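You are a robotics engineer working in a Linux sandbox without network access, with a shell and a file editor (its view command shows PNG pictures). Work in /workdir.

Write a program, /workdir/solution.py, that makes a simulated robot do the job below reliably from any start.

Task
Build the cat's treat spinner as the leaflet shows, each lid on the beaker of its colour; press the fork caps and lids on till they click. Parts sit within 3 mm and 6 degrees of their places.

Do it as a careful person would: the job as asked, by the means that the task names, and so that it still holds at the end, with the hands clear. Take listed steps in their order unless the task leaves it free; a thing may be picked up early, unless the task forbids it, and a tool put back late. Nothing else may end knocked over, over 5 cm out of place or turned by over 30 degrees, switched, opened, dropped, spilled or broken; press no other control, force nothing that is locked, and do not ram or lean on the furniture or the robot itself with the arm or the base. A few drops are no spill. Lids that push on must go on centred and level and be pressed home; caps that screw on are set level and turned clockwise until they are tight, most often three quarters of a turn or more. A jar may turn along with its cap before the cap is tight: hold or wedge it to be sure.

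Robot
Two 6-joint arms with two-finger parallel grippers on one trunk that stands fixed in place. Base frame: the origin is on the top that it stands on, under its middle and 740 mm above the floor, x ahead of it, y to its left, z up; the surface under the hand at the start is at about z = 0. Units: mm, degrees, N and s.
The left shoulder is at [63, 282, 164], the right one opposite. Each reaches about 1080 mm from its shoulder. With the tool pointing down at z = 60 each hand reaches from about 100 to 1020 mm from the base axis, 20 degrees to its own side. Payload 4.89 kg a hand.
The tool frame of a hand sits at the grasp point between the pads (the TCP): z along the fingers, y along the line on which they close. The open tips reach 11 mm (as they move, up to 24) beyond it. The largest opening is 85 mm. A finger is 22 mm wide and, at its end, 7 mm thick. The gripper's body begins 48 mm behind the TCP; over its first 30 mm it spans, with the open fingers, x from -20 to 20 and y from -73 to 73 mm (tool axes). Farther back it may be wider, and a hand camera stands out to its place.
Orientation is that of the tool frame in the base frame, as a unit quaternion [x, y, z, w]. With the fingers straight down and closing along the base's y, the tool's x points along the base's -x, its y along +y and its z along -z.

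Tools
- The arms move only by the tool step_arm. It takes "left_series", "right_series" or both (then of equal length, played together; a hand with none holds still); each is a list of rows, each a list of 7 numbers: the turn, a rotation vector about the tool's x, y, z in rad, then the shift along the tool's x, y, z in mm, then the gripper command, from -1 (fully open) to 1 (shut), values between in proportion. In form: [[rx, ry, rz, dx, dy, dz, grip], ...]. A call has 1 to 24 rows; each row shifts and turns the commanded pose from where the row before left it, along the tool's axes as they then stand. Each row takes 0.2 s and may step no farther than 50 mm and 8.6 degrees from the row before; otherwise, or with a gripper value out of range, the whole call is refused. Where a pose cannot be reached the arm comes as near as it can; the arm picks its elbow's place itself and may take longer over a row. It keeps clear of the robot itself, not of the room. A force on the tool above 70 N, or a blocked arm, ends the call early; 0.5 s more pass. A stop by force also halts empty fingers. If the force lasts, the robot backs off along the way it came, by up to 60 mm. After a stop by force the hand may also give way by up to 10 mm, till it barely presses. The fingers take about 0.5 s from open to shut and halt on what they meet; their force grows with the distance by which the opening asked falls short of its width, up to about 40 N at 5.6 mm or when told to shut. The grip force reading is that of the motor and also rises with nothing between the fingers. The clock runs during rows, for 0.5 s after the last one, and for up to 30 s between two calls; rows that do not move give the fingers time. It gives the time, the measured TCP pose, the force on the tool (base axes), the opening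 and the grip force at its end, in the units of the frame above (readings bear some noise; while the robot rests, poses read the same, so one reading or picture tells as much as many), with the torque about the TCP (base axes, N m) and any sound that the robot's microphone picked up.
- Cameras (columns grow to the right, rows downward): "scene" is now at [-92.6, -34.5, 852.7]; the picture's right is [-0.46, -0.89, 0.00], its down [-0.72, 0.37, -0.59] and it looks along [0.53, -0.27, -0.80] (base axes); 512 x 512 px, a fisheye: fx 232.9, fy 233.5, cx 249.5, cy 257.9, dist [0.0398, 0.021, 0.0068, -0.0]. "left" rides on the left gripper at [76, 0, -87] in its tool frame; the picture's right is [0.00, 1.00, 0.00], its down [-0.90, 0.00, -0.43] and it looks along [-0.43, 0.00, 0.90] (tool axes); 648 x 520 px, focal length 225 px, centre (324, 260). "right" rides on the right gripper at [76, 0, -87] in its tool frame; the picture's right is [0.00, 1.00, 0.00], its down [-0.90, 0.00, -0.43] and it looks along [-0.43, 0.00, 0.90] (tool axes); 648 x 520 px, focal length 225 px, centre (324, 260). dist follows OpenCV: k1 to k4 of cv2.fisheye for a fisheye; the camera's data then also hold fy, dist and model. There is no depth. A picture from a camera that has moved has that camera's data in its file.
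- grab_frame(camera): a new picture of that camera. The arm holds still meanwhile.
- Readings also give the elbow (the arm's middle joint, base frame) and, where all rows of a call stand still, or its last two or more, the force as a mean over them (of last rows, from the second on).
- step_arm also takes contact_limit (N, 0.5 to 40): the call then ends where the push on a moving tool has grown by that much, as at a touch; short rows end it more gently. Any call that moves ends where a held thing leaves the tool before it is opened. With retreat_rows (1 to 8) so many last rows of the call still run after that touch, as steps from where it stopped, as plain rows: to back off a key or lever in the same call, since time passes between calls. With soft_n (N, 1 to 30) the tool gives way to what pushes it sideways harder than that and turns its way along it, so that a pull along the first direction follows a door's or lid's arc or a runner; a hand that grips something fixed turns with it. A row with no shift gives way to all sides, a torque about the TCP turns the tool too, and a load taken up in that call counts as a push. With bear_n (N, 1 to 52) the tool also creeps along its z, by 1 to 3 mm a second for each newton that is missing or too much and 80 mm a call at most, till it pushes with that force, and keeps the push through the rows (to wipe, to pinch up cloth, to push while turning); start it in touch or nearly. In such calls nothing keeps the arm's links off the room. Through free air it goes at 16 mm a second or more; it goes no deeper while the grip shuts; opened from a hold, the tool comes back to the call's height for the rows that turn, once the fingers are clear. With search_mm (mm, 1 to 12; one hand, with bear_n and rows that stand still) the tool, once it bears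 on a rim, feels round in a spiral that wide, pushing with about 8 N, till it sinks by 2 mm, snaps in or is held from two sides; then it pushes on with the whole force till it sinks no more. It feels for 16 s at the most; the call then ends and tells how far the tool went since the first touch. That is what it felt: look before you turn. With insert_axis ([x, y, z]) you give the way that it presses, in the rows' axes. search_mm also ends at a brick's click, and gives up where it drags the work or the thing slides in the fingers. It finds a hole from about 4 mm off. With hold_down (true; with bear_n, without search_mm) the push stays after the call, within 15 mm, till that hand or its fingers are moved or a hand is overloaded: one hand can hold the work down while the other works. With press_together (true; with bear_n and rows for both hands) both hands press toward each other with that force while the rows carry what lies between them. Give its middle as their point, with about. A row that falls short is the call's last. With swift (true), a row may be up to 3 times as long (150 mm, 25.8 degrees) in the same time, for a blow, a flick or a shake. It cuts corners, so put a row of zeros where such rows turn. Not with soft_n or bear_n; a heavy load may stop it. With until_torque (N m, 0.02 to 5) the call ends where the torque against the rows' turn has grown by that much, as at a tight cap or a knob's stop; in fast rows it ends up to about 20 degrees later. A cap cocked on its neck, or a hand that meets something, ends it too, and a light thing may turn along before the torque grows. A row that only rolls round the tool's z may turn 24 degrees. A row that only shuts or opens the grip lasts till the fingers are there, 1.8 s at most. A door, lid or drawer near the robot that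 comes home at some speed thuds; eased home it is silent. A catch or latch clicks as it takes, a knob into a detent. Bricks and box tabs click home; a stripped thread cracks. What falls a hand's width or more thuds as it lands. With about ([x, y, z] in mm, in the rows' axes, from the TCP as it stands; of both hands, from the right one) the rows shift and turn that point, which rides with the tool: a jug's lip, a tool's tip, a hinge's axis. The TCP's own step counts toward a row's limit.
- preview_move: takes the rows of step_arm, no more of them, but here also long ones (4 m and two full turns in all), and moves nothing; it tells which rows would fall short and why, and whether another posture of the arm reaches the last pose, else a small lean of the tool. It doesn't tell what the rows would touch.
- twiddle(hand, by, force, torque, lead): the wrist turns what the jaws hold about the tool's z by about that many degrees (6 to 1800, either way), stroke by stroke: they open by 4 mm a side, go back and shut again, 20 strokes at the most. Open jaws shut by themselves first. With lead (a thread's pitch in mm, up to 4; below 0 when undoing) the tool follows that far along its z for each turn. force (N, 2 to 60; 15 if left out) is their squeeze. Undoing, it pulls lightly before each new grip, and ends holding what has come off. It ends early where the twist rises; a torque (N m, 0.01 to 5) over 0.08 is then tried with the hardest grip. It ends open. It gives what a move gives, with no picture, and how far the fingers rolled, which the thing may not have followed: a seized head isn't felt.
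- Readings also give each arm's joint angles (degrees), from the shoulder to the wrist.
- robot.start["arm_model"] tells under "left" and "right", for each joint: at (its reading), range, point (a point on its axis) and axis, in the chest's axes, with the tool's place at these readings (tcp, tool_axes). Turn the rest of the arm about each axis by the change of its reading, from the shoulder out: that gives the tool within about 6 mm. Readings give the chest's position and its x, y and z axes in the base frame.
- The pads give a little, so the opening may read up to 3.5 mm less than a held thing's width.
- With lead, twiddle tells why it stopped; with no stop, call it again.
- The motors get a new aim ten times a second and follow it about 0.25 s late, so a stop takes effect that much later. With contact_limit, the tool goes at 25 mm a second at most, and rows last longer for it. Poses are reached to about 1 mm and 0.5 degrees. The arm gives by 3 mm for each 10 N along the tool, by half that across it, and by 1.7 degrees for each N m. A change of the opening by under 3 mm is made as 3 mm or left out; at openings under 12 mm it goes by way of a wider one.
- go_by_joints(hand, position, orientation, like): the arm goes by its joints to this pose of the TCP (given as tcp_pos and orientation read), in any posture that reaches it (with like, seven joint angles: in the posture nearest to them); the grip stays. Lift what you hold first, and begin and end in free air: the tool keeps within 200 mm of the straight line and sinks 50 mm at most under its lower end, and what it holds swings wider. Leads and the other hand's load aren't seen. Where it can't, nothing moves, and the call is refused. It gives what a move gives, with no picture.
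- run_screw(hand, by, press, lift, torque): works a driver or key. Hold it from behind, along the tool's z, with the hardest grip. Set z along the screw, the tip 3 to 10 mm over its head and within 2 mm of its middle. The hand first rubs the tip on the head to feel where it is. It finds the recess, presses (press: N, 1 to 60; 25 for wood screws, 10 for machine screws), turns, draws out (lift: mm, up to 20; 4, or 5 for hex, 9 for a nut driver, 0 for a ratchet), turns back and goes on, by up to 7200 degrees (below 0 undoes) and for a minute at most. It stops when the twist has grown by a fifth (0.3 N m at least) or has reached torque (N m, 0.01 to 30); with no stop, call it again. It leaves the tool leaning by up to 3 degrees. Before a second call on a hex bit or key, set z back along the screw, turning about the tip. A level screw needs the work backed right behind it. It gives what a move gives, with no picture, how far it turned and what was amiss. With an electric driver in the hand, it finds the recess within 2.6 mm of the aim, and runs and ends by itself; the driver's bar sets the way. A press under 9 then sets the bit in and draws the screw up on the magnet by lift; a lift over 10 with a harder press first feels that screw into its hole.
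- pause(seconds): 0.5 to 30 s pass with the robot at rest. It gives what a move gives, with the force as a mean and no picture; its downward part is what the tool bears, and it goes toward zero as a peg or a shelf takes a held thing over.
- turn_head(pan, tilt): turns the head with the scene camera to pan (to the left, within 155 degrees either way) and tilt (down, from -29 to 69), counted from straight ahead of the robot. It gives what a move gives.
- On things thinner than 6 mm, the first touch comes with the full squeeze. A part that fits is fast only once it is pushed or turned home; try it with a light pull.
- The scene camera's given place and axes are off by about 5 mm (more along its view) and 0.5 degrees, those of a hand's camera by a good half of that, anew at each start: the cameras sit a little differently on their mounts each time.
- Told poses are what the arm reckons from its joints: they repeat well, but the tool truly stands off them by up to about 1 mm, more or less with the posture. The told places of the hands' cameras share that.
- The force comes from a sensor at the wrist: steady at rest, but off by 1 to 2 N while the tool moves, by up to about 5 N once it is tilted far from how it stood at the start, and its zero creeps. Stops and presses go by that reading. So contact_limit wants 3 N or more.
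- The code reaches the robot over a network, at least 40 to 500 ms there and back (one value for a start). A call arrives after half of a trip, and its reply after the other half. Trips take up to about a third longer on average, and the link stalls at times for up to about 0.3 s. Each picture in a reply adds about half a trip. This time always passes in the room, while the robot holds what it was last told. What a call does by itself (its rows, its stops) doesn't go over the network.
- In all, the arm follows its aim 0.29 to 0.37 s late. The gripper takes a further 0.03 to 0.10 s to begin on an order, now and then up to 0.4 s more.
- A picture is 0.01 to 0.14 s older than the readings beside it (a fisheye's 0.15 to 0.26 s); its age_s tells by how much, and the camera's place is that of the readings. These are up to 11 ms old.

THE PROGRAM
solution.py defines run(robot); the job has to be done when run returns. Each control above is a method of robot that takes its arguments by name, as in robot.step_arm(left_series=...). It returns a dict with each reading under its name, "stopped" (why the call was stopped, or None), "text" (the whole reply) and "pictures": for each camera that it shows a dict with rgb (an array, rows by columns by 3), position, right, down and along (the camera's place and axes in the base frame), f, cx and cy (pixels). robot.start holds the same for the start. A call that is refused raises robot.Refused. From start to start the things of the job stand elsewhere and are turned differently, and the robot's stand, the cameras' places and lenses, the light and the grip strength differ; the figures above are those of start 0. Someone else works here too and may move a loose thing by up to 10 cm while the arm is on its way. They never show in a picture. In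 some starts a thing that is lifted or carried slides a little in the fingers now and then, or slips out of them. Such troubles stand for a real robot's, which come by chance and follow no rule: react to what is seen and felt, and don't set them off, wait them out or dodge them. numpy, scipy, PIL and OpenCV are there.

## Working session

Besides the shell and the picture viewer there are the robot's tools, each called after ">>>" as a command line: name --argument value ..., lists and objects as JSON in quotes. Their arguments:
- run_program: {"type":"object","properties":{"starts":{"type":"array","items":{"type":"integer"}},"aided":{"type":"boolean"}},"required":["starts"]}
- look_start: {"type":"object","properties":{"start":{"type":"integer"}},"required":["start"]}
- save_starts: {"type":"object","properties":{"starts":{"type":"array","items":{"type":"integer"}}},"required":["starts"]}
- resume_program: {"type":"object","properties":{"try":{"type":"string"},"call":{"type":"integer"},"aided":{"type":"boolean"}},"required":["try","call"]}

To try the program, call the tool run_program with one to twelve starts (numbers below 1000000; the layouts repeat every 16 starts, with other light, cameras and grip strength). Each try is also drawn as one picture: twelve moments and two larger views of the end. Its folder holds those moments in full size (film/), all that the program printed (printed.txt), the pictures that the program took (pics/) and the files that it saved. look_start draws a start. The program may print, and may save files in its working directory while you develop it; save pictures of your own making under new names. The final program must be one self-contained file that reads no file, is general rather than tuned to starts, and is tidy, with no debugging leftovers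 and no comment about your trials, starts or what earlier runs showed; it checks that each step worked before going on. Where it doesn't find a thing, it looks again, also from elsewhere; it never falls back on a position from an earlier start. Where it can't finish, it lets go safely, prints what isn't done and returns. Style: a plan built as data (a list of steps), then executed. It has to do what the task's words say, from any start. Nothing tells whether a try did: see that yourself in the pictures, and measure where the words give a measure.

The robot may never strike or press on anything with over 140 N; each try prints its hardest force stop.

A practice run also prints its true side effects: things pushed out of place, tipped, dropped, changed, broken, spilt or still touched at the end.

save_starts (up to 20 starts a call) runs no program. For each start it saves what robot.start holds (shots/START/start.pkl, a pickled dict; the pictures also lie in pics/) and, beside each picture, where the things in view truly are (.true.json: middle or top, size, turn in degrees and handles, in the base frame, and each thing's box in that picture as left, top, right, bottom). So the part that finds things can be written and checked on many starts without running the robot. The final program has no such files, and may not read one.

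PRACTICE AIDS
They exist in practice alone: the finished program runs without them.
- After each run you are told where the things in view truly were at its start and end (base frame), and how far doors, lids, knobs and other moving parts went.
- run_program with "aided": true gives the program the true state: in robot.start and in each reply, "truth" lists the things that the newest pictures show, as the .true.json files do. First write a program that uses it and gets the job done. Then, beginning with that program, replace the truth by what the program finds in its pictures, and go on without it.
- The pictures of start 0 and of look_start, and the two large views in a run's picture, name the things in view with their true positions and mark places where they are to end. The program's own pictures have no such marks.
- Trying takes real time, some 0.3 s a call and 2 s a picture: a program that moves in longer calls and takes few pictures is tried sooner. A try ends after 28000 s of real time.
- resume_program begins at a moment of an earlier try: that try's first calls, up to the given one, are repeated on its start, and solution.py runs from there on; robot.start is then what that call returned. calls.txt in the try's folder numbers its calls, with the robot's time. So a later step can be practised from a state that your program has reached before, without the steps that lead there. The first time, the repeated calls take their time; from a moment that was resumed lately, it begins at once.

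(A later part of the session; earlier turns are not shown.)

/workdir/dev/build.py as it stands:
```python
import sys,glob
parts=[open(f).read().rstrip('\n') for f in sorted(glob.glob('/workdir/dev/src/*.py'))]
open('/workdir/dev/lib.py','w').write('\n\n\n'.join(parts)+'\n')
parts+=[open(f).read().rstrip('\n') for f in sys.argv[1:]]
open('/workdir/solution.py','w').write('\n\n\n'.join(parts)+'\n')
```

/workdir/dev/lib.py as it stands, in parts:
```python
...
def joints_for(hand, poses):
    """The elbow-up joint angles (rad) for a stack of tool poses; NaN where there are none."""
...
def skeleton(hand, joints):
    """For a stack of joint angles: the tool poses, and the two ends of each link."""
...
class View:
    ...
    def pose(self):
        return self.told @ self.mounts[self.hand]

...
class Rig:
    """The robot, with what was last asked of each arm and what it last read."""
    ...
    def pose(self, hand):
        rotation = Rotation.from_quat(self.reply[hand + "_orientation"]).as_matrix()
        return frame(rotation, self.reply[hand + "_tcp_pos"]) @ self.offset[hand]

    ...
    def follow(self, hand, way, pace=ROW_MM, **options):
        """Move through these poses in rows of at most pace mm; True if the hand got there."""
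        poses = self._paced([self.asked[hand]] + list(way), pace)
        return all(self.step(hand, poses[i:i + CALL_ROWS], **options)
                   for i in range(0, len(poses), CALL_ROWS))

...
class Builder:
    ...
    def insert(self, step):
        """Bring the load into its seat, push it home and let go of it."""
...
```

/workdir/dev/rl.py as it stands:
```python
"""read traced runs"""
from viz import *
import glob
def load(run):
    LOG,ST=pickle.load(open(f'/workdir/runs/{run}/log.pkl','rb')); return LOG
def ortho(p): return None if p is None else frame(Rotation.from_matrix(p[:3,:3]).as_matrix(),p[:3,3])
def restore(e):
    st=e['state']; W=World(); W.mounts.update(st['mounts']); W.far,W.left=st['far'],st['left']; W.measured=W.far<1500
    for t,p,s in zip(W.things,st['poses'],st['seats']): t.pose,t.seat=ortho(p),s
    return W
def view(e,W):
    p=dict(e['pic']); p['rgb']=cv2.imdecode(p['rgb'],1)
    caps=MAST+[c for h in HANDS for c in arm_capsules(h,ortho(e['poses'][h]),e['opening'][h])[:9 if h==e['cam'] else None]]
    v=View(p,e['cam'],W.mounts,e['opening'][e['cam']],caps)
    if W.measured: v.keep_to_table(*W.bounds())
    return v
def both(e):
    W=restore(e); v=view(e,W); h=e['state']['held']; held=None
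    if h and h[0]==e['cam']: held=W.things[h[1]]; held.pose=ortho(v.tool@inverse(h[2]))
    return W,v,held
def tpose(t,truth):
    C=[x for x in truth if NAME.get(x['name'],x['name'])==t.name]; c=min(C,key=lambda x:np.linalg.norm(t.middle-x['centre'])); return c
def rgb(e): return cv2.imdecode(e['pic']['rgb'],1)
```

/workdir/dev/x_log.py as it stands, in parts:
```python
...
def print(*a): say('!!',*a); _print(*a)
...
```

>>> run_program --starts '[1,4,5,6,7,8,9,10,12,13,14,15]' --aided true

```text
start 1: the program did not end by itself; ended at 73 s after 34 calls; force stops 0; side effects: none; picture: runs/022_start1/film.png
truly, at the start (base frame, mm): spinner base middle [302.0, -45.0, 14.0], turned -92.0 degrees; treat trough middle [280.0, 287.0, 11.0], turned -90.0 degrees; upright middle [412.0, 195.0, 57.0], turned -175.0 degrees; upright middle [147.0, 185.0, 15.0], turned -151.0 degrees; upright middle [212.0, 233.0, 21.0], turned 180.0 degrees; upright middle [463.0, -7.0, 57.0], turned 34.0 degrees; red beaker middle [429.0, -278.0, 40.0], turned -3.0 degrees; yellow beaker middle [455.0, -150.0, 40.0], turned -69.0 degrees; blue beaker middle [324.0, -391.0, 40.0], turned 166.0 degrees; fork cap middle [125.0, 27.0, 9.0], turned -94.0 degrees; fork cap middle [406.0, 392.0, 9.0], turned -69.0 degrees; fork cap middle [376.0, 274.0, 9.0], turned -119.0 degrees; fork cap middle [503.0, 58.0, 9.0], turned 8.0 degrees; red lid middle [334.0, -305.0, 8.0], turned 163.0 degrees; yellow lid middle [87.0, -184.0, 8.0], turned -18.0 degrees; blue lid middle [453.0, -374.0, 8.0], turned -133.0 degrees
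truly, at the end (base frame, mm): spinner base middle [302.0, -45.0, 14.0], turned -92.0 degrees; treat trough middle [280.0, 287.0, 11.0], turned -90.0 degrees; upright middle [412.0, 195.0, 57.0], turned -175.0 degrees; upright middle [147.0, 185.0, 15.0], turned -151.0 degrees; upright middle [212.0, 233.0, 21.0], turned 180.0 degrees; upright middle [463.0, -7.0, 57.0], turned 34.0 degrees; red beaker middle [429.0, -278.0, 40.0], turned -3.0 degrees; yellow beaker middle [455.0, -150.0, 40.0], turned -69.0 degrees; blue beaker middle [324.0, -391.0, 40.0], turned 166.0 degrees; fork cap middle [125.0, 27.0, 9.0], turned -94.0 degrees; fork cap middle [406.0, 392.0, 9.0], turned -69.0 degrees; fork cap middle [376.0, 274.0, 9.0], turned -119.0 degrees; fork cap middle [503.0, 58.0, 9.0], turned 8.0 degrees; red lid middle [334.0, -305.0, 8.0], turned 163.0 degrees; yellow lid middle [87.0, -184.0, 8.0], turned -18.0 degrees; blue lid middle [453.0, -374.0, 8.0], turned -133.0 degrees

start 4: the program ran to its end; ended at 95 s after 45 calls; force stops 0; side effects: ts trough is still touched; picture: runs/022_start4/film.png
truly, at the start (base frame, mm): spinner base middle [332.0, 33.0, 14.0], turned 91.0 degrees; treat trough middle [80.0, 205.0, 11.0], turned -167.0 degrees; upright middle [306.0, 240.0, 57.0], turned 55.0 degrees; upright middle [397.0, 270.0, 57.0], turned -167.0 degrees; upright middle [482.0, 467.0, 57.0], turned -91.0 degrees; upright middle [463.0, 237.0, 57.0], turned -56.0 degrees; red beaker middle [615.0, -186.0, 40.0], turned 8.0 degrees; yellow beaker middle [344.0, -300.0, 40.0], turned -138.0 degrees; blue beaker middle [206.0, -504.0, 40.0], turned -100.0 degrees; fork cap middle [170.0, 36.0, 9.0], turned 69.0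 degrees; fork cap middle [324.0, 409.0, 9.0], turned -170.0 degrees; fork cap middle [406.0, 395.0, 9.0], turned -6.0 degrees; red lid middle [202.0, -359.0, 8.0], turned -172.0 degrees; yellow lid middle [139.0, -84.0, 8.0], turned 96.0 degrees; blue lid middle [360.0, -443.0, 8.0], turned 112.0 degrees; leaflet middle [637.0, 155.0, 133.0], turned -85.0 degrees
truly, at the end (base frame, mm): spinner base middle [332.0, 33.0, 14.0], turned 91.0 degrees; treat trough middle [80.0, 205.0, 11.0], turned -167.0 degrees; upright middle [306.0, 240.0, 57.0], turned 55.0 degrees; upright middle [397.0, 270.0, 57.0], turned -167.0 degrees; upright middle [482.0, 467.0, 57.0], turned -91.0 degrees; upright middle [463.0, 237.0, 57.0], turned -56.0 degrees; red beaker middle [615.0, -186.0, 40.0], turned 8.0 degrees; yellow beaker middle [344.0, -300.0, 40.0], turned -138.0 degrees; blue beaker middle [206.0, -504.0, 40.0], turned -100.0 degrees; fork cap middle [170.0, 36.0, 9.0], turned 69.0 degrees; fork cap middle [324.0, 409.0, 9.0], turned -170.0 degrees; fork cap middle [406.0, 395.0, 9.0], turned -6.0 degrees; red lid middle [202.0, -359.0, 8.0], turned -172.0 degrees; yellow lid middle [139.0, -84.0, 8.0], turned 96.0 degrees; blue lid middle [360.0, -443.0, 8.0], turned 112.0 degrees
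ng.middle-p)[:2]),'w',s.rig.width(m.hand))
    ~~~~~~~^^^^^
  File "solution.py", line 1670, in take
    self.look(hand, resting=tool @ inverse(move.grasp))
    ~~~~~~~~~^^^^^^^^^^^^^^^^^^^^^^^^^^^^^^^^^^^^^^^^^^
  File "solution.py", line 1916, in look
    try: v=_B.look(s,hand,**k)
           ~~~~~~~^^^^^^^^^^^^
  File "solution.py", line 1521, in look
    self.fit_load(view, resting)
    ~~~~~~~~~~~~~^^^^^^^^^^^^^^^
  File "solution.py", line 1923, in fit_load
    g=s.held.grasp; _B.fit_load(s,view,r); t=s.held.thing
                    ~~~~~~~~~~~^^^^^^^^^^
  File "solution.py", line 1533, in fit_load
    slips = [SINKING] + [ROLLING] * (thing.kind == "beaker") + [SLIDING, TIPPING] * (thing.shape.radius > 40)
                                                               ~~~~~~~~~~~~~~~~~~~^~~~~~~~~~~~~~~~~~~~~~~~~~~
TypeError: can't multiply sequence by non-int of type 'numpy.bool'

start 5: the program ran to its end; ended at 84 s after 45 calls; force stops 0; side effects: ts trough is still touched; picture: runs/022_start5/film.png
truly, at the start (base frame, mm): spinner base middle [301.0, 41.0, 14.0], turned -89.0 degrees; treat trough middle [536.0, 387.0, 11.0], turned -20.0 degrees; upright middle [249.0, 247.0, 57.0], turned 65.0 degrees; upright middle [509.0, 259.0, 57.0], turned 51.0 degrees; red beaker middle [407.0, -303.0, 40.0], turned 163.0 degrees; yellow beaker middle [454.0, -92.0, 40.0], turned -81.0 degrees; blue beaker middle [354.0, -481.0, 40.0], turned -132.0 degrees; fork cap middle [137.0, 103.0, 9.0], turned -47.0 degrees; fork cap middle [478.0, 205.0, 9.0], turned 143.0 degrees; fork cap middle [413.0, 480.0, 9.0], turned 99.0 degrees; red lid middle [265.0, -236.0, 8.0], turned 162.0 degrees; yellow lid middle [125.0, -255.0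, 8.0], turned 92.0 degrees; blue lid middle [542.0, -379.0, 8.0], turned 177.0 degrees; leaflet middle [624.0, -27.0, 133.0], turned -89.0 degrees
truly, at the end (base frame, mm): spinner base middle [301.0, 41.0, 14.0], turned -89.0 degrees; treat trough middle [536.0, 386.0, 11.0], turned -20.0 degrees; upright middle [249.0, 247.0, 57.0], turned 65.0 degrees; upright middle [509.0, 259.0, 57.0], turned 51.0 degrees; red beaker middle [407.0, -303.0, 40.0], turned 163.0 degrees; yellow beaker middle [454.0, -92.0, 40.0], turned -81.0 degrees; blue beaker middle [354.0, -481.0, 40.0], turned -132.0 degrees; fork cap middle [137.0, 103.0, 9.0], turned -47.0 degrees; fork cap middle [478.0, 205.0, 9.0], turned 143.0 degrees; fork cap middle [413.0, 480.0, 9.0], turned 99.0 degrees; red lid middle [265.0, -236.0, 8.0], turned 162.0 degrees; yellow lid middle [125.0, -255.0, 8.0], turned 92.0 degrees; blue lid middle [542.0, -379.0, 8.0], turned 177.0 degrees; leaflet middle [624.0, -27.0, 133.0], turned -89.0 degrees
ng.middle-p)[:2]),'w',s.rig.width(m.hand))
    ~~~~~~~^^^^^
  File "solution.py", line 1670, in take
    self.look(hand, resting=tool @ inverse(move.grasp))
    ~~~~~~~~~^^^^^^^^^^^^^^^^^^^^^^^^^^^^^^^^^^^^^^^^^^
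  File "solution.py", line 1916, in look
    try: v=_B.look(s,hand,**k)
           ~~~~~~~^^^^^^^^^^^^
  File "solution.py", line 1521, in look
    self.fit_load(view, resting)
    ~~~~~~~~~~~~~^^^^^^^^^^^^^^^
  File "solution.py", line 1923, in fit_load
    g=s.held.grasp; _B.fit_load(s,view,r); t=s.held.thing
                    ~~~~~~~~~~~^^^^^^^^^^
  File "solution.py", line 1533, in fit_load
    slips = [SINKING] + [ROLLING] * (thing.kind == "beaker") + [SLIDING, TIPPING] * (thing.shape.radius > 40)
                                                               ~~~~~~~~~~~~~~~~~~~^~~~~~~~~~~~~~~~~~~~~~~~~~~
TypeError: can't multiply sequence by non-int of type 'numpy.bool'

start 6: the program ran to its end; ended at 95 s after 45 calls; force stops 0; side effects: ts trough is still touched; picture: runs/022_start6/film.png
truly, at the start (base frame, mm): spinner base middle [253.0, -45.0, 14.0], turned -91.0 degrees; treat trough middle [333.0, 275.0, 11.0], turned -87.0 degrees; upright middle [557.0, 343.0, 57.0], turned 41.0 degrees; upright middle [482.0, 7.0, 57.0], turned 77.0 degrees; upright middle [416.0, 194.0, 57.0], turned -1.0 degrees; upright middle [202.0, 335.0, 57.0], turned -76.0 degrees; red beaker middle [476.0, -79.0, 40.0], turned 114.0 degrees; yellow beaker middle [356.0, -297.0, 40.0], turned 127.0 degrees; blue beaker middle [485.0, -243.0, 40.0], turned 145.0 degrees; fork cap middle [425.0, 378.0, 9.0], turned 37.0 degrees; fork cap middle [63.0, 69.0, 9.0], turned 117.0 degrees; yellow lid middle [187.0, -289.0, 8.0], turned 1.0 degrees; blue lid middle [384.0, -481.0, 8.0], turned -129.0 degrees; leaflet middle [646.0, -32.0, 133.0], turned -90.0 degrees
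truly, at the end (base frame, mm): spinner base middle [253.0, -45.0, 14.0], turned -91.0 degrees; treat trough middle [334.0, 275.0, 11.0], turned -87.0 degrees; upright middle [557.0, 343.0, 57.0], turned 41.0 degrees; upright middle [482.0, 7.0, 57.0], turned 77.0 degrees; upright middle [416.0, 194.0, 57.0], turned -1.0 degrees; upright middle [202.0, 335.0, 57.0], turned -76.0 degrees; red beaker middle [476.0, -79.0, 40.0], turned 114.0 degrees; yellow beaker middle [356.0, -297.0, 40.0], turned 127.0 degrees; blue beaker middle [485.0, -243.0, 40.0], turned 145.0 degrees; fork cap middle [425.0, 378.0, 9.0], turned 37.0 degrees; fork cap middle [63.0, 69.0, 9.0], turned 117.0 degrees; fork cap middle [75.0, 287.0, 9.0], turned 38.0 degrees; red lid middle [247.0, -583.0, 8.0], turned 122.0 degrees; yellow lid middle [187.0, -289.0, 8.0], turned 1.0 degrees; blue lid middle [384.0, -481.0, 8.0], turned -129.0 degrees; leaflet middle [646.0, -32.0, 133.0], turned -90.0 degrees
ng.middle-p)[:2]),'w',s.rig.width(m.hand))
    ~~~~~~~^^^^^
  File "solution.py", line 1670, in take
    self.look(hand, resting=tool @ inverse(move.grasp))
    ~~~~~~~~~^^^^^^^^^^^^^^^^^^^^^^^^^^^^^^^^^^^^^^^^^^
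  File "solution.py", line 1916, in look
    try: v=_B.look(s,hand,**k)
           ~~~~~~~^^^^^^^^^^^^
  File "solution.py", line 1521, in look
    self.fit_load(view, resting)
    ~~~~~~~~~~~~~^^^^^^^^^^^^^^^
  File "solution.py", line 1923, in fit_load
    g=s.held.grasp; _B.fit_load(s,view,r); t=s.held.thing
                    ~~~~~~~~~~~^^^^^^^^^^
  File "solution.py", line 1533, in fit_load
    slips = [SINKING] + [ROLLING] * (thing.kind == "beaker") + [SLIDING, TIPPING] * (thing.shape.radius > 40)
                                                               ~~~~~~~~~~~~~~~~~~~^~~~~~~~~~~~~~~~~~~~~~~~~~~
TypeError: can't multiply sequence by non-int of type 'numpy.bool'

start 7: the program ran to its end; ended at 87 s after 45 calls; force stops 0; side effects: ts trough is still touched; picture: runs/022_start7/film.png
truly, at the start (base frame, mm): spinner base middle [230.0, -121.0, 14.0], turned 84.0 degrees; treat trough middle [404.0, 191.0, 11.0], turned -97.0 degrees; upright middle [289.0, 139.0, 57.0], turned -10.0 degrees; upright middle [270.0, 339.0, 57.0], turned 170.0 degrees; upright middle [255.0, 287.0, 57.0], turned -83.0 degrees; upright middle [314.0, 410.0, 57.0], turned -36.0 degrees; red beaker middle [396.0, -231.0, 40.0], turned -56.0 degrees; yellow beaker middle [389.0, -368.0, 40.0], turned 82.0 degrees; blue beaker middle [429.0, -491.0, 40.0], turned -105.0 degrees; fork cap middle [202.0, 142.0, 9.0], turned -68.0 degrees; fork cap middle [518.0, 270.0, 9.0], turned 142.0 degrees; fork cap middle [405.0, 41.0, 9.0], turned -48.0 degrees; fork cap middle [48.0, 238.0, 9.0], turned 8.0 degrees; red lid middle [428.0, -121.0, 8.0], turned -23.0 degrees; yellow lid middle [340.0, -512.0, 8.0], turned 5.0 degrees; blue lid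 middle [201.0, -394.0, 8.0], turned -147.0 degrees
truly, at the end (base frame, mm): spinner base middle [230.0, -121.0, 14.0], turned 84.0 degrees; treat trough middle [404.0, 191.0, 11.0], turned -97.0 degrees; upright middle [289.0, 139.0, 57.0], turned -10.0 degrees; upright middle [270.0, 339.0, 57.0], turned 170.0 degrees; upright middle [255.0, 287.0, 57.0], turned -83.0 degrees; upright middle [314.0, 410.0, 57.0], turned -36.0 degrees; red beaker middle [396.0, -231.0, 40.0], turned -56.0 degrees; yellow beaker middle [389.0, -368.0, 40.0], turned 82.0 degrees; blue beaker middle [429.0, -491.0, 40.0], turned -105.0 degrees; fork cap middle [202.0, 142.0, 9.0], turned -68.0 degrees; fork cap middle [405.0, 41.0, 9.0], turned -48.0 degrees; fork cap middle [48.0, 238.0, 9.0], turned 8.0 degrees; red lid middle [428.0, -121.0, 8.0], turned -23.0 degrees; yellow lid middle [340.0, -512.0, 8.0], turned 5.0 degrees; blue lid middle [201.0, -394.0, 8.0], turned -147.0 degrees; leaflet middle [627.0, -123.0, 133.0], turned -92.0 degrees
ng.middle-p)[:2]),'w',s.rig.width(m.hand))
    ~~~~~~~^^^^^
  File "solution.py", line 1670, in take
    self.look(hand, resting=tool @ inverse(move.grasp))
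    ~~~~~~~~~^^^^^^^^^^^^^^^^^^^^^^^^^^^^^^^^^^^^^^^^^^
  File "solution.py", line 1916, in look
    try: v=_B.look(s,hand,**k)
           ~~~~~~~^^^^^^^^^^^^
  File "solution.py", line 1521, in look
    self.fit_load(view, resting)
    ~~~~~~~~~~~~~^^^^^^^^^^^^^^^
  File "solution.py", line 1923, in fit_load
    g=s.held.grasp; _B.fit_load(s,view,r); t=s.held.thing
                    ~~~~~~~~~~~^^^^^^^^^^
  File "solution.py", line 1533, in fit_load
    slips = [SINKING] + [ROLLING] * (thing.kind == "beaker") + [SLIDING, TIPPING] * (thing.shape.radius > 40)
                                                               ~~~~~~~~~~~~~~~~~~~^~~~~~~~~~~~~~~~~~~~~~~~~~~
TypeError: can't multiply sequence by non-int of type 'numpy.bool'

start 8: the program ran to its end; ended at 134 s after 60 calls; force stops 0; side effects: ts trough is still touched; picture: runs/022_start8/film.png
truly, at the start (base frame, mm): spinner base middle [298.0, -182.0, 14.0], turned -27.0 degrees; treat trough middle [416.0, 170.0, 11.0], turned -74.0 degrees; upright middle [278.0, 202.0, 57.0], turned -87.0 degrees; upright middle [541.0, 17.0, 57.0], turned -8.0 degrees; upright middle [316.0, 263.0, 57.0], turned 172.0 degrees; upright middle [450.0, 347.0, 57.0], turned 89.0 degrees; red beaker middle [446.0, -407.0, 40.0], turned -56.0 degrees; yellow beaker middle [348.0, -393.0, 40.0], turned 106.0 degrees; blue beaker middle [495.0, -556.0, 40.0], turned -124.0 degrees; fork cap middle [270.0, 9.0, 9.0], turned -50.0 degrees; fork cap middle [523.0, 214.0, 9.0], turned 156.0 degrees; fork cap middle [272.0, 97.0, 9.0], turned 75.0 degrees; fork cap middle [387.0, 354.0, 9.0], turned -76.0 degrees; blue lid middle [336.0, -563.0, 8.0], turned 42.0 degrees; leaflet middle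 [647.0, -235.0, 133.0], turned -94.0 degrees
truly, at the end (base frame, mm): spinner base middle [298.0, -182.0, 14.0], turned -27.0 degrees; treat trough middle [406.0, 77.0, 11.0], turned -74.0 degrees; upright middle [278.0, 202.0, 57.0], turned -87.0 degrees; upright middle [541.0, 17.0, 57.0], turned -8.0 degrees; upright middle [316.0, 263.0, 57.0], turned 172.0 degrees; upright middle [450.0, 347.0, 57.0], turned 89.0 degrees; red beaker middle [446.0, -407.0, 40.0], turned -56.0 degrees; yellow beaker middle [348.0, -393.0, 40.0], turned 106.0 degrees; blue beaker middle [495.0, -556.0, 40.0], turned -124.0 degrees; fork cap middle [270.0, 9.0, 9.0], turned -50.0 degrees; fork cap middle [523.0, 214.0, 9.0], turned 156.0 degrees; fork cap middle [272.0, 97.0, 9.0], turned 75.0 degrees; fork cap middle [387.0, 354.0, 9.0], turned -76.0 degrees; red lid middle [145.0, -604.0, 8.0], turned -100.0 degrees; yellow lid middle [172.0, -504.0, 8.0], turned -113.0 degrees; blue lid middle [336.0, -563.0, 8.0], turned 42.0 degrees
trough: things are not as they were round the trough
ng.middle-p)[:2]),'w',s.rig.width(m.hand))
    ~~~~~~~^^^^^
  File "solution.py", line 1670, in take
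    self.look(hand, resting=tool @ inverse(move.grasp))
    ~~~~~~~~~^^^^^^^^^^^^^^^^^^^^^^^^^^^^^^^^^^^^^^^^^^
  File "solution.py", line 1916, in look
    try: v=_B.look(s,hand,**k)
           ~~~~~~~^^^^^^^^^^^^
  File "solution.py", line 1521, in look
    self.fit_load(view, resting)
    ~~~~~~~~~~~~~^^^^^^^^^^^^^^^
  File "solution.py", line 1923, in fit_load
    g=s.held.grasp; _B.fit_load(s,view,r); t=s.held.thing
                    ~~~~~~~~~~~^^^^^^^^^^
  File "solution.py", line 1533, in fit_load
    slips = [SINKING] + [ROLLING] * (thing.kind == "beaker") + [SLIDING, TIPPING] * (thing.shape.radius > 40)
                                                               ~~~~~~~~~~~~~~~~~~~^~~~~~~~~~~~~~~~~~~~~~~~~~~
TypeError: can't multiply sequence by non-int of type 'numpy.bool'

start 9: the program ran to its end; ended at 87 s after 46 calls; force stops 0; side effects: ts trough is still touched; picture: runs/022_start9/film.png
truly, at the start (base frame, mm): spinner base middle [275.0, -136.0, 14.0], turned 170.0 degrees; treat trough middle [289.0, 302.0, 11.0], turned -63.0 degrees; upright middle [438.0, 64.0, 57.0], turned 113.0 degrees; upright middle [495.0, -150.0, 57.0], turned -125.0 degrees; upright middle [139.0, 15.0, 57.0], turned 11.0 degrees; upright middle [449.0, 227.0, 57.0], turned -86.0 degrees; red beaker middle [535.0, -328.0, 40.0], turned -143.0 degrees; yellow beaker middle [413.0, -352.0, 40.0], turned -83.0 degrees; blue beaker middle [513.0, -450.0, 40.0], turned 92.0 degrees; fork cap middle [414.0, 161.0, 9.0], turned -100.0 degrees; fork cap middle [518.0, 422.0, 9.0], turned -103.0 degrees; fork cap middle [256.0, 59.0, 9.0], turned 61.0 degrees; fork cap middle [473.0, 145.0, 9.0], turned -148.0 degrees; red lid middle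 [193.0, -522.0, 8.0], turned 51.0 degrees; leaflet middle [636.0, -29.0, 133.0], turned -88.0 degrees
truly, at the end (base frame, mm): spinner base middle [275.0, -136.0, 14.0], turned 170.0 degrees; treat trough middle [290.0, 303.0, 11.0], turned -63.0 degrees; upright middle [438.0, 64.0, 57.0], turned 113.0 degrees; upright middle [495.0, -150.0, 57.0], turned -125.0 degrees; upright middle [139.0, 15.0, 57.0], turned 11.0 degrees; upright middle [449.0, 227.0, 57.0], turned -86.0 degrees; yellow beaker middle [413.0, -352.0, 40.0], turned -83.0 degrees; blue beaker middle [513.0, -450.0, 40.0], turned 92.0 degrees; fork cap middle [414.0, 161.0, 9.0], turned -100.0 degrees; fork cap middle [256.0, 59.0, 9.0], turned 61.0 degrees; fork cap middle [473.0, 145.0, 9.0], turned -148.0 degrees; red lid middle [193.0, -522.0, 8.0], turned 51.0 degrees; yellow lid middle [176.0, -305.0, 8.0], turned -36.0 degrees; blue lid middle [364.0, -535.0, 8.0], turned -15.0 degrees
ng.middle-p)[:2]),'w',s.rig.width(m.hand))
    ~~~~~~~^^^^^
  File "solution.py", line 1670, in take
    self.look(hand, resting=tool @ inverse(move.grasp))
    ~~~~~~~~~^^^^^^^^^^^^^^^^^^^^^^^^^^^^^^^^^^^^^^^^^^
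  File "solution.py", line 1916, in look
    try: v=_B.look(s,hand,**k)
           ~~~~~~~^^^^^^^^^^^^
  File "solution.py", line 1521, in look
    self.fit_load(view, resting)
    ~~~~~~~~~~~~~^^^^^^^^^^^^^^^
  File "solution.py", line 1923, in fit_load
    g=s.held.grasp; _B.fit_load(s,view,r); t=s.held.thing
                    ~~~~~~~~~~~^^^^^^^^^^
  File "solution.py", line 1533, in fit_load
    slips = [SINKING] + [ROLLING] * (thing.kind == "beaker") + [SLIDING, TIPPING] * (thing.shape.radius > 40)
                                                               ~~~~~~~~~~~~~~~~~~~^~~~~~~~~~~~~~~~~~~~~~~~~~~
TypeError: can't multiply sequence by non-int of type 'numpy.bool'

start 10: the program ran to its end; ended at 88 s after 45 calls; force stops 0; side effects: ts trough is still touched; picture: runs/022_start10/film.png
truly, at the start (base frame, mm): spinner base middle [285.0, -114.0, 14.0], turned -2.0 degrees; treat trough middle [497.0, 358.0, 11.0], turned -4.0 degrees; upright middle [476.0, 136.0, 57.0], turned 78.0 degrees; upright middle [171.0, 54.0, 57.0], turned -89.0 degrees; upright middle [275.0, 300.0, 57.0], turned -174.0 degrees; upright middle [194.0, 199.0, 57.0], turned -70.0 degrees; red beaker middle [466.0, -361.0, 40.0], turned -126.0 degrees; yellow beaker middle [258.0, -312.0, 40.0], turned -59.0 degrees; blue beaker middle [468.0, -528.0, 40.0], turned -128.0 degrees; fork cap middle [309.0, 201.0, 9.0], turned -113.0 degrees; fork cap middle [244.0, 46.0, 9.0], turned 178.0 degrees; fork cap middle [500.0, 206.0, 9.0], turned -29.0 degrees; fork cap middle [350.0, 136.0, 9.0], turned 2.0 degrees; red lid middle [310.0, -447.0, 8.0], turned 79.0 degrees; yellow lid middle [370.0, -360.0, 8.0], turned 80.0 degrees; leaflet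 middle [661.0, -37.0, 133.0], turned -91.0 degrees
truly, at the end (base frame, mm): spinner base middle [285.0, -114.0, 14.0], turned -2.0 degrees; treat trough middle [497.0, 357.0, 11.0], turned -4.0 degrees; upright middle [476.0, 136.0, 57.0], turned 78.0 degrees; upright middle [171.0, 54.0, 57.0], turned -89.0 degrees; upright middle [275.0, 300.0, 57.0], turned -174.0 degrees; upright middle [194.0, 199.0, 57.0], turned -70.0 degrees; red beaker middle [466.0, -361.0, 40.0], turned -126.0 degrees; yellow beaker middle [258.0, -312.0, 40.0], turned -59.0 degrees; blue beaker middle [468.0, -528.0, 40.0], turned -128.0 degrees; fork cap middle [309.0, 201.0, 9.0], turned -113.0 degrees; fork cap middle [244.0, 46.0, 9.0], turned 178.0 degrees; fork cap middle [500.0, 206.0, 9.0], turned -29.0 degrees; fork cap middle [350.0, 136.0, 9.0], turned 2.0 degrees; red lid middle [310.0, -447.0, 8.0], turned 79.0 degrees; yellow lid middle [370.0, -360.0, 8.0], turned 80.0 degrees; blue lid middle [277.0, -550.0, 8.0], turned -70.0 degrees
ng.middle-p)[:2]),'w',s.rig.width(m.hand))
    ~~~~~~~^^^^^
  File "solution.py", line 1670, in take
    self.look(hand, resting=tool @ inverse(move.grasp))
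    ~~~~~~~~~^^^^^^^^^^^^^^^^^^^^^^^^^^^^^^^^^^^^^^^^^^
  File "solution.py", line 1916, in look
    try: v=_B.look(s,hand,**k)
           ~~~~~~~^^^^^^^^^^^^
  File "solution.py", line 1521, in look
    self.fit_load(view, resting)
    ~~~~~~~~~~~~~^^^^^^^^^^^^^^^
  File "solution.py", line 1923, in fit_load
    g=s.held.grasp; _B.fit_load(s,view,r); t=s.held.thing
                    ~~~~~~~~~~~^^^^^^^^^^
  File "solution.py", line 1533, in fit_load
    slips = [SINKING] + [ROLLING] * (thing.kind == "beaker") + [SLIDING, TIPPING] * (thing.shape.radius > 40)
                                                               ~~~~~~~~~~~~~~~~~~~^~~~~~~~~~~~~~~~~~~~~~~~~~~
TypeError: can't multiply sequence by non-int of type 'numpy.bool'

start 12: the program ran to its end; ended at 90 s after 45 calls; force stops 0; side effects: ts trough is still touched; picture: runs/022_start12/film.png
truly, at the start (base frame, mm): spinner base middle [311.0, -27.0, 14.0], turned -89.0 degrees; treat trough middle [539.0, 247.0, 11.0], turned 0.0 degrees; upright middle [189.0, 318.0, 57.0], turned -171.0 degrees; upright middle [384.0, 210.0, 57.0], turned 26.0 degrees; upright middle [344.0, 450.0, 57.0], turned 171.0 degrees; upright middle [102.0, 172.0, 57.0], turned -114.0 degrees; red beaker middle [464.0, -17.0, 40.0], turned -32.0 degrees; yellow beaker middle [564.0, -362.0, 40.0], turned 66.0 degrees; blue beaker middle [452.0, -433.0, 40.0], turned -160.0 degrees; fork cap middle [111.0, 18.0, 9.0], turned -165.0 degrees; fork cap middle [320.0, 216.0, 9.0], turned -65.0 degrees; fork cap middle [459.0, 325.0, 9.0], turned -82.0 degrees; fork cap middle [105.0, 111.0, 9.0], turned -82.0 degrees; red lid middle [316.0, -355.0, 8.0], turned 106.0 degrees; yellow lid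 middle [205.0, -364.0, 8.0], turned -105.0 degrees; blue lid middle [468.0, -290.0, 8.0], turned -93.0 degrees
truly, at the end (base frame, mm): spinner base middle [311.0, -27.0, 14.0], turned -89.0 degrees; treat trough middle [539.0, 248.0, 11.0], turned 0.0 degrees; upright middle [189.0, 318.0, 57.0], turned -171.0 degrees; upright middle [384.0, 210.0, 57.0], turned 26.0 degrees; upright middle [102.0, 172.0, 57.0], turned -114.0 degrees; red beaker middle [464.0, -17.0, 40.0], turned -32.0 degrees; yellow beaker middle [564.0, -362.0, 40.0], turned 66.0 degrees; blue beaker middle [452.0, -433.0, 40.0], turned -160.0 degrees; fork cap middle [111.0, 18.0, 9.0], turned -165.0 degrees; fork cap middle [320.0, 216.0, 9.0], turned -65.0 degrees; fork cap middle [459.0, 325.0, 9.0], turned -82.0 degrees; fork cap middle [105.0, 111.0, 9.0], turned -82.0 degrees; red lid middle [316.0, -355.0, 8.0], turned 106.0 degrees; yellow lid middle [205.0, -364.0, 8.0], turned -105.0 degrees; blue lid middle [468.0, -290.0, 8.0], turned -93.0 degrees; leaflet middle [638.0, -41.0, 133.0], turned -86.0 degrees
ng.middle-p)[:2]),'w',s.rig.width(m.hand))
    ~~~~~~~^^^^^
  File "solution.py", line 1670, in take
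    self.look(hand, resting=tool @ inverse(move.grasp))
    ~~~~~~~~~^^^^^^^^^^^^^^^^^^^^^^^^^^^^^^^^^^^^^^^^^^
  File "solution.py", line 1916, in look
    try: v=_B.look(s,hand,**k)
           ~~~~~~~^^^^^^^^^^^^
  File "solution.py", line 1521, in look
    self.fit_load(view, resting)
    ~~~~~~~~~~~~~^^^^^^^^^^^^^^^
  File "solution.py", line 1923, in fit_load
    g=s.held.grasp; _B.fit_load(s,view,r); t=s.held.thing
                    ~~~~~~~~~~~^^^^^^^^^^
  File "solution.py", line 1533, in fit_load
    slips = [SINKING] + [ROLLING] * (thing.kind == "beaker") + [SLIDING, TIPPING] * (thing.shape.radius > 40)
                                                               ~~~~~~~~~~~~~~~~~~~^~~~~~~~~~~~~~~~~~~~~~~~~~~
TypeError: can't multiply sequence by non-int of type 'numpy.bool'

start 13: the program did not end by itself; ended at 28 s after 20 calls; force stops 0; side effects: none; picture: runs/022_start13/film.png
truly, at the start (base frame, mm): spinner base middle [240.0, 32.0, 14.0], turned 146.0 degrees; treat trough middle [284.0, 556.0, 11.0], turned 154.0 degrees; upright middle [508.0, 467.0, 57.0], turned -145.0 degrees; upright middle [212.0, 244.0, 57.0], turned 39.0 degrees; upright middle [543.0, 413.0, 57.0], turned -55.0 degrees; upright middle [151.0, 264.0, 57.0], turned 21.0 degrees; red beaker middle [203.0, -309.0, 40.0], turned 123.0 degrees; yellow beaker middle [572.0, -154.0, 40.0], turned -91.0 degrees; blue beaker middle [584.0, -269.0, 40.0], turned 156.0 degrees; fork cap middle [450.0, 287.0, 9.0], turned 151.0 degrees; fork cap middle [292.0, 425.0, 9.0], turned -121.0 degrees; fork cap middle [267.0, 343.0, 9.0], turned 2.0 degrees; fork cap middle [185.0, 352.0, 9.0], turned -124.0 degrees; red lid middle [256.0, -190.0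, 8.0], turned 77.0 degrees; yellow lid middle [368.0, -188.0, 8.0], turned 99.0 degrees; blue lid middle [415.0, -352.0, 8.0], turned -82.0 degrees
truly, at the end (base frame, mm): spinner base middle [240.0, 32.0, 14.0], turned 146.0 degrees; treat trough middle [284.0, 556.0, 11.0], turned 154.0 degrees; upright middle [508.0, 467.0, 57.0], turned -145.0 degrees; upright middle [212.0, 244.0, 57.0], turned 39.0 degrees; upright middle [543.0, 413.0, 57.0], turned -55.0 degrees; upright middle [151.0, 264.0, 57.0], turned 21.0 degrees; red beaker middle [203.0, -309.0, 40.0], turned 123.0 degrees; yellow beaker middle [572.0, -154.0, 40.0], turned -91.0 degrees; blue beaker middle [584.0, -269.0, 40.0], turned 156.0 degrees; fork cap middle [450.0, 287.0, 9.0], turned 151.0 degrees; fork cap middle [292.0, 425.0, 9.0], turned -121.0 degrees; fork cap middle [267.0, 343.0, 9.0], turned 2.0 degrees; fork cap middle [185.0, 352.0, 9.0], turned -124.0 degrees; red lid middle [256.0, -190.0, 8.0], turned 77.0 degrees; yellow lid middle [368.0, -188.0, 8.0], turned 99.0 degrees; blue lid middle [415.0, -352.0, 8.0], turned -82.0 degrees

start 14: the program did not end by itself; ended at 24 s after 20 calls; force stops 0; side effects: none; picture: runs/022_start14/film.png
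truly, at the start (base frame, mm): spinner base middle [262.0, 70.0, 14.0], turned -89.0 degrees; treat trough middle [340.0, 542.0, 11.0], turned 176.0 degrees; upright middle [583.0, 412.0, 57.0], turned 37.0 degrees; upright middle [392.0, 200.0, 57.0], turned 140.0 degrees; upright middle [469.0, 54.0, 57.0], turned -129.0 degrees; upright middle [200.0, 306.0, 57.0], turned -171.0 degrees; red beaker middle [260.0, -455.0, 40.0], turned -39.0 degrees; yellow beaker middle [183.0, -191.0, 40.0], turned 176.0 degrees; blue beaker middle [445.0, -305.0, 40.0], turned -48.0 degrees; fork cap middle [370.0, 290.0, 9.0], turned 54.0 degrees; fork cap middle [372.0, 384.0, 9.0], turned 1.0 degrees; fork cap middle [229.0, 409.0, 9.0], turned 45.0 degrees; fork cap middle [460.0, 424.0, 9.0], turned 125.0 degrees; red lid middle [425.0, -158.0, 8.0], turned -117.0 degrees; yellow lid middle [151.0, -313.0, 8.0], turned -128.0 degrees; blue lid middle [246.0, -313.0, 8.0], turned -23.0 degrees
truly, at the end (base frame, mm): spinner base middle [262.0, 70.0, 14.0], turned -89.0 degrees; treat trough middle [340.0, 542.0, 11.0], turned 176.0 degrees; upright middle [583.0, 412.0, 57.0], turned 37.0 degrees; upright middle [392.0, 200.0, 57.0], turned 140.0 degrees; upright middle [469.0, 54.0, 57.0], turned -129.0 degrees; upright middle [200.0, 306.0, 57.0], turned -171.0 degrees; red beaker middle [260.0, -455.0, 40.0], turned -39.0 degrees; yellow beaker middle [183.0, -191.0, 40.0], turned 176.0 degrees; blue beaker middle [445.0, -305.0, 40.0], turned -48.0 degrees; fork cap middle [370.0, 290.0, 9.0], turned 54.0 degrees; fork cap middle [372.0, 384.0, 9.0], turned 1.0 degrees; fork cap middle [229.0, 409.0, 9.0], turned 45.0 degrees; fork cap middle [460.0, 424.0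, 9.0], turned 125.0 degrees; red lid middle [425.0, -158.0, 8.0], turned -117.0 degrees; yellow lid middle [151.0, -313.0, 8.0], turned -128.0 degrees; blue lid middle [246.0, -313.0, 8.0], turned -23.0 degrees

start 15: the program ran to its end; ended at 121 s after 55 calls; force stops 0; side effects: ts trough is still touched; picture: runs/022_start15/film.png
truly, at the start (base frame, mm): spinner base middle [65.0, -155.0, 14.0], turned 178.0 degrees; treat trough middle [372.0, 310.0, 11.0], turned -149.0 degrees; upright middle [311.0, -171.0, 57.0], turned 63.0 degrees; upright middle [429.0, 95.0, 57.0], turned 177.0 degrees; upright middle [344.0, 177.0, 57.0], turned 158.0 degrees; upright middle [162.0, 207.0, 57.0], turned 75.0 degrees; red beaker middle [337.0, -457.0, 40.0], turned -9.0 degrees; yellow beaker middle [167.0, -318.0, 40.0], turned -19.0 degrees; blue beaker middle [160.0, -663.0, 40.0], turned 110.0 degrees; fork cap middle [36.0, 173.0, 9.0], turned -6.0 degrees; fork cap middle [127.0, 15.0, 9.0], turned -111.0 degrees; fork cap middle [309.0, -111.0, 9.0], turned -79.0 degrees; fork cap middle [344.0, -55.0, 9.0], turned 21.0 degrees; red lid middle [-64.0, -359.0, 8.0], turned 30.0 degrees; yellow lid middle [269.0, -553.0, 8.0], turned 41.0 degrees; blue lid middle [12.0, -668.0, 8.0], turned 114.0 degrees
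truly, at the end (base frame, mm): spinner base middle [65.0, -155.0, 14.0], turned 178.0 degrees; treat trough middle [372.0, 310.0, 11.0], turned -149.0 degrees; upright middle [311.0, -171.0, 57.0], turned 63.0 degrees; upright middle [429.0, 95.0, 57.0], turned 177.0 degrees; upright middle [344.0, 177.0, 57.0], turned 158.0 degrees; upright middle [162.0, 207.0, 57.0], turned 75.0 degrees; red beaker middle [337.0, -457.0, 40.0], turned -9.0 degrees; yellow beaker middle [177.0, -572.0, 25.0], turned -49.0 degrees; blue beaker middle [160.0, -663.0, 40.0], turned 110.0 degrees; fork cap middle [36.0, 173.0, 9.0], turned -6.0 degrees; fork cap middle [127.0, 15.0, 9.0], turned -111.0 degrees; fork cap middle [309.0, -111.0, 9.0], turned -79.0 degrees; fork cap middle [344.0, -55.0, 9.0], turned 21.0 degrees; yellow lid middle [269.0, -553.0, 8.0], turned 41.0 degrees; blue lid middle [12.0, -668.0, 8.0], turned 114.0 degrees
ng.middle-p)[:2]),'w',s.rig.width(m.hand))
    ~~~~~~~^^^^^
  File "solution.py", line 1670, in take
    self.look(hand, resting=tool @ inverse(move.grasp))
    ~~~~~~~~~^^^^^^^^^^^^^^^^^^^^^^^^^^^^^^^^^^^^^^^^^^
  File "solution.py", line 1916, in look
    try: v=_B.look(s,hand,**k)
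           ~~~~~~~^^^^^^^^^^^^
  File "solution.py", line 1521, in look
    self.fit_load(view, resting)
    ~~~~~~~~~~~~~^^^^^^^^^^^^^^^
  File "solution.py", line 1923, in fit_load
    g=s.held.grasp; _B.fit_load(s,view,r); t=s.held.thing
                    ~~~~~~~~~~~^^^^^^^^^^
  File "solution.py", line 1533, in fit_load
    slips = [SINKING] + [ROLLING] * (thing.kind == "beaker") + [SLIDING, TIPPING] * (thing.shape.radius > 40)
                                                               ~~~~~~~~~~~~~~~~~~~^~~~~~~~~~~~~~~~~~~~~~~~~~~
TypeError: can't multiply sequence by non-int of type 'numpy.bool'
```

```bash
cd /workdir; free -m; for s in 1 13 14; do echo == $s; ls runs/022_start$s; tail -c 600 runs/022_start$s/printed.txt; tail -3 runs/022_start$s/calls.txt | cut -c1-200; done; echo; cat runs/022_start15/trace.txt | cut -c1-300 | head -20; cut -c1-140 runs/022_start15/calls.txt | head -60
```

```text
               total        used        free      shared  buff/cache   available
Mem:            3984         286        3791          13          61        3698
Swap:              0           0           0
== 1
calls.txt
film
film.png
pics
printed.txt
solution.py
32 69.2 s grab_frame
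33 72.5 s step_arm
34 72.8 s grab_frame
== 13
calls.txt
film
film.png
pics
printed.txt
solution.py
18 25.2 s grab_frame
19 27.6 s step_arm
20 27.9 s grab_frame
== 14
calls.txt
film
film.png
pics
printed.txt
solution.py
18 21.6 s grab_frame
19 23.9 s step_arm
20 24.1 s grab_frame

 examine [7.7, -672.9, 5.2] pic 14 call 34
survey 18 t=810 630.0 486.0 {'left': [1.8, 0.5, -6.3, 0.3, 0.3, 0.1], 'right': [2.2, -0.2, 0.8, -0.1, 0.3, 0.1]} lost []
   [('trough', ([1.7, 0.7, -0.0], -0.3, 0.0, 0)), ('red lid', ([-1.6, -1.6, -0.0], 0, 0.0, 0)), ('yellow lid', ([-0.2, -2.2, 0.0], 0, 0.0, 0)), ('red beaker', ([-0.6, -2.7, 0.0], -0.3, 0.0, 0)), ('yellow beaker', ([-1.2, -1.8, 0.0], 0.3, 0.0, 0)), ('blue beaker', ([-1.5, -3.1, 0.0], -1.1, 0.0, 0))]
STEP trough call 42 pic 18 t=810
 take trough [373.7, 310.7, 11.0] right cost 0.7 tilt 0/0 park (-25, 360, 400) 
!! ng.middle-p)[:2]),'w',s.rig.width(m.hand))
    ~~~~~~~^^^^^
  File "solution.py", line 1670, in take
    self.look(hand, resting=tool @ inverse(move.grasp))
    ~~~~~~~~~^^^^^^^^^^^^^^^^^^^^^^^^^^^^^^^^^^^^^^^^^^
  File "solution.py", line 1916, in look
    try: v=_B.look(s,hand,**k)
           ~~~~~~~^^^^^^^^^^^^
  File "solution.py", line 1521, in look
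    self.fit_load(view, resting)
    ~~~~~~~~~~~~~^^^^^^^^^^^^^^^
  File "solution.py", line 1923, in fit_load
    g=s.held.grasp; _B.fit_load(s,view,r); t=s.held.thing
                    ~~~~~~~~~~~^^^^^^^^^^
  File "solution.py", line 1533, in fit_load
1 1.4 s step_arm
2 2.8 s step_arm
3 4.6 s step_arm
4 7.0 s step_arm
5 7.3 s grab_frame
6 9.3 s step_arm
7 9.5 s grab_frame
8 11.7 s step_arm
9 11.9 s grab_frame
10 14.2 s step_arm
11 14.4 s grab_frame
12 16.9 s step_arm
13 18.4 s step_arm
14 18.6 s grab_frame
15 20.6 s step_arm
16 20.8 s grab_frame
17 23.0 s step_arm
18 23.2 s grab_frame
19 25.5 s step_arm
20 25.8 s grab_frame
21 40.4 s step_arm
22 43.3 s step_arm
23 43.5 s grab_frame
24 48.7 s step_arm
25 49.0 s grab_frame
26 52.1 s step_arm
27 52.3 s grab_frame
28 57.5 s step_arm
29 60.6 s step_arm
30 60.8 s grab_frame
31 66.1 s step_arm
32 66.3 s grab_frame
33 69.5 s step_arm
34 69.7 s grab_frame
35 75.5 s step_arm
36 76.3 s grab_frame
37 80.7 s step_arm
38 81.5 s grab_frame
39 85.5 s step_arm
40 85.9 s grab_frame
41 89.5 s step_arm
42 90.0 s grab_frame
43 93.0 s step_arm
44 100.0 s step_arm
45 105.4 s step_arm
46 108.9 s step_arm
47 110.2 s step_arm
48 110.7 s grab_frame
49 111.6 s preview_move
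50 113.8 s step_arm
51 114.3 s grab_frame
52 115.8 s step_arm
53 117.8 s step_arm
54 120.0 s step_arm
55 120.4 s grab_frame
```

View /workdir/runs/022_start15/film.png

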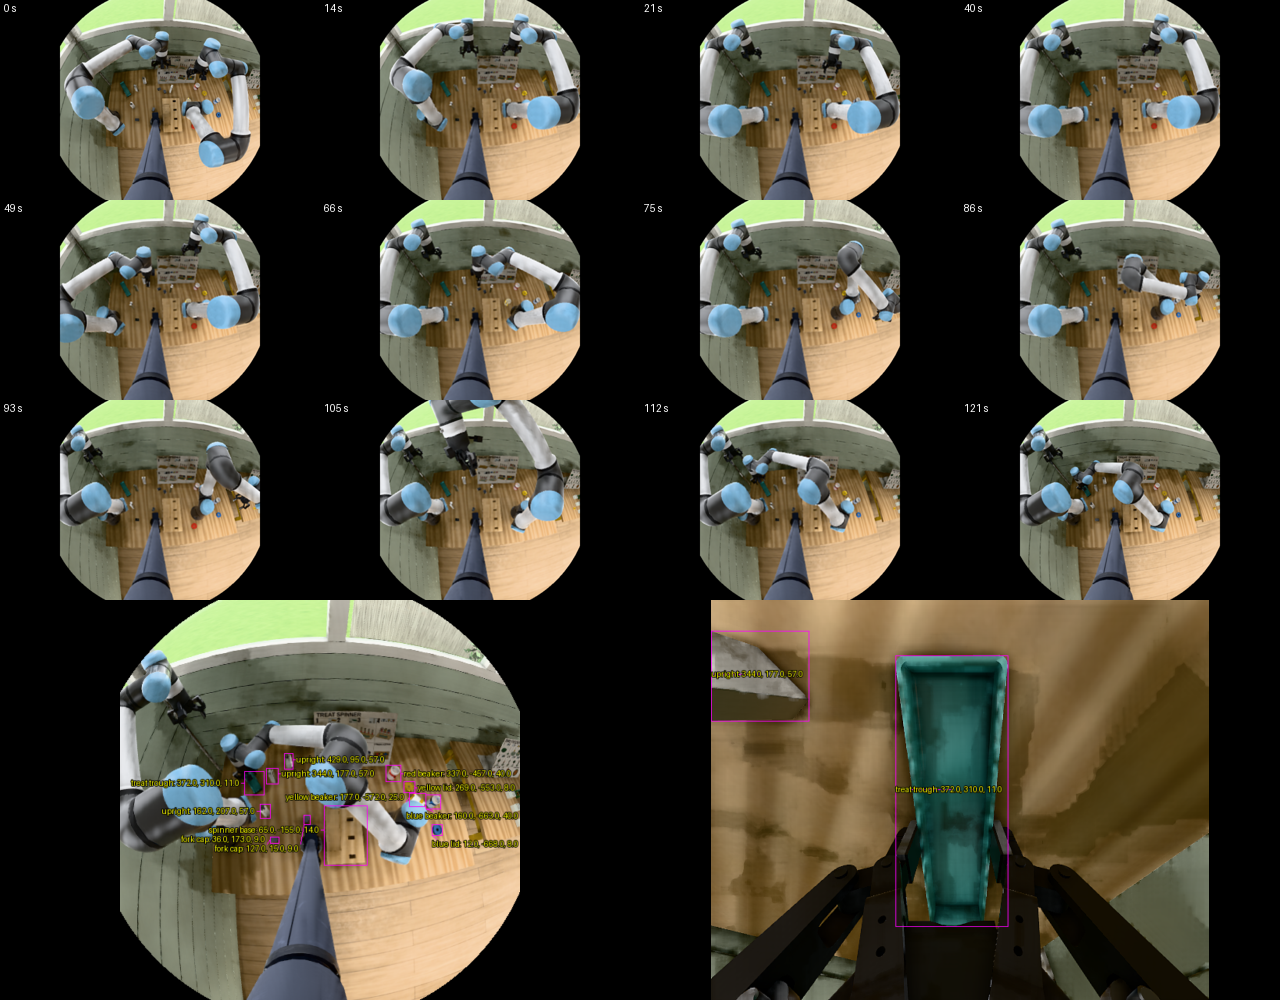

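```bash
cd /workdir && python3 - <<'EOF'
import sys; sys.path.insert(0,'dev')
from rl import *
L=load('022_start15')
for i,e in enumerate(L):
    T=[(x['centre'],x['tilt']) for x in e['truth'] or [] if x['name']=='yellow beaker']
    j=np.degrees(joints_for('right',[ortho(e['poses']['right'])])[0]).round()
    print(i,e['call'],e['cam'],e['name'],T,e['poses']['right'][:3,3].round(),j)
EOF
ls runs/022_start15/film; cat runs/022_start15/film.png >/dev/null
```

```text
0 5 left survey [([167.0, -318.0, 40.0], 0)] [ 421. -286.  399.] [  0. -17.  97.  80.  90.   0.]
1 7 left survey [([167.0, -318.0, 40.0], 0)] [ 421. -286.  399.] [  0. -17.  97.  80.  90.   0.]
2 9 left survey [([167.0, -318.0, 40.0], 0)] [ 421. -286.  399.] [  0. -17.  97.  80.  90.   0.]
3 11 left survey [([167.0, -318.0, 40.0], 0)] [ 421. -286.  399.] [  0. -17.  97.  80.  90.   0.]
4 14 right survey [([167.0, -318.0, 40.0], 0)] [ 479. -287.  330.] [-0. -4. 94. 80. 90.  0.]
5 16 right survey [([167.0, -318.0, 40.0], 0)] [ 300. -286.  331.] [  0. -19. 105.  61.  90.   0.]
6 18 right survey [([167.0, -318.0, 40.0], 0)] [279. -60. 331.] [33. -5. 95. 73. 79. 31.]
7 20 right survey [([167.0, -318.0, 40.0], 0)] [480. -20. 331.] [28. 14. 74. 80. 85. 28.]
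8 23 left survey [([167.0, -318.0, 40.0], 0)] [ 420. -286.  399.] [ -0. -17.  97.  79.  90.  -0.]
9 25 left survey [([167.0, -318.0, 40.0], 0)] [ 420. -286.  399.] [ -0. -17.  97.  79.  90.  -0.]
10 27 left survey [([167.0, -318.0, 40.0], 0)] [ 420. -286.  399.] [ -0. -17.  97.  79.  90.  -0.]
11 30 right survey [([167.0, -318.0, 40.0], 0)] [289. -70. 250.] [ 38. -12. 115. 103.  90. 113.]
12 32 right survey [([167.0, -318.0, 40.0], 0)] [291. -40. 250.] [ 41.  -8. 111. 103.  90. -49.]
13 34 right survey [([167.0, -318.0, 40.0], 0)] [250. -19. 250.] [  47.   -8.  111.  104.   90. -117.]
14 36 right examine [([177.0, -572.0, 25.0], 90)] [ -44. -703.  216.] [-137.  -30.  131.  100.   90. -167.]
15 38 right examine [([177.0, -572.0, 25.0], 90)] [   8. -613.  220.] [-147.  -53.  137.   84.   90.  -57.]
16 40 right examine [([177.0, -572.0, 25.0], 90)] [  73. -635.  237.] [-108.  -55.  140.  101.  103.   40.]
17 42 right examine [([177.0, -572.0, 25.0], 90)] [  45. -737.  237.] [-106.  -16.  118.   88.  104.  136.]
18 48 right take [([177.0, -572.0, 25.0], 90)] [373. 311. 161.] [ 57.  44.  55. 100.  90.  26.]
19 51 right take [([177.0, -572.0, 25.0], 90)] [373. 309.  77.] [ 57.  47.  62. 110.  90.  26.]
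20 55 right take [([177.0, -572.0, 25.0], 90)] [374. 309.  32.] [ 57.  50.  65. 115.  90.  27.]
00_0s.png
01_14s.png
02_21s.png
03_40s.png
04_49s.png
05_66s.png
06_75s.png
07_86s.png
08_93s.png
09_105s.png
10_112s.png
11_121s.png
```

```bash
cd /workdir && sed -i 's/\[SLIDING, TIPPING\] \* (thing.shape.radius > 40)/[SLIDING, TIPPING] * bool(thing.shape.radius > 40)/' dev/src/70_builder.py && cat > dev/x_sweep.py <<'EOF'
def run(robot):
    rig=Rig(robot.__class__ and robot) if 'right_tcp_pos' in robot.start else None
    if rig is None:
        r=robot.pause(seconds=0.5); robot.start.update(r); rig=Rig(robot)
    a=joints_for('right',[rig.pose('right')])[0]; b=np.radians([-137,-30,131,100,90,-167])
    for k,q in enumerate(np.linspace(a,b,19)[1:]):
        rig.follow('right',[skeleton('right',[q])[0][0]])
        r=robot.grab_frame(camera='scene')
        print(k,np.round(rig.reply['right_joint angles']).tolist(),[(x['centre'],x['tilt']) for x in r['truth'] if x['name']=='yellow beaker'],rig.reply['heard'])
EOF
python3 dev/build.py dev/x_sweep.py
```

```text
(no output)
```

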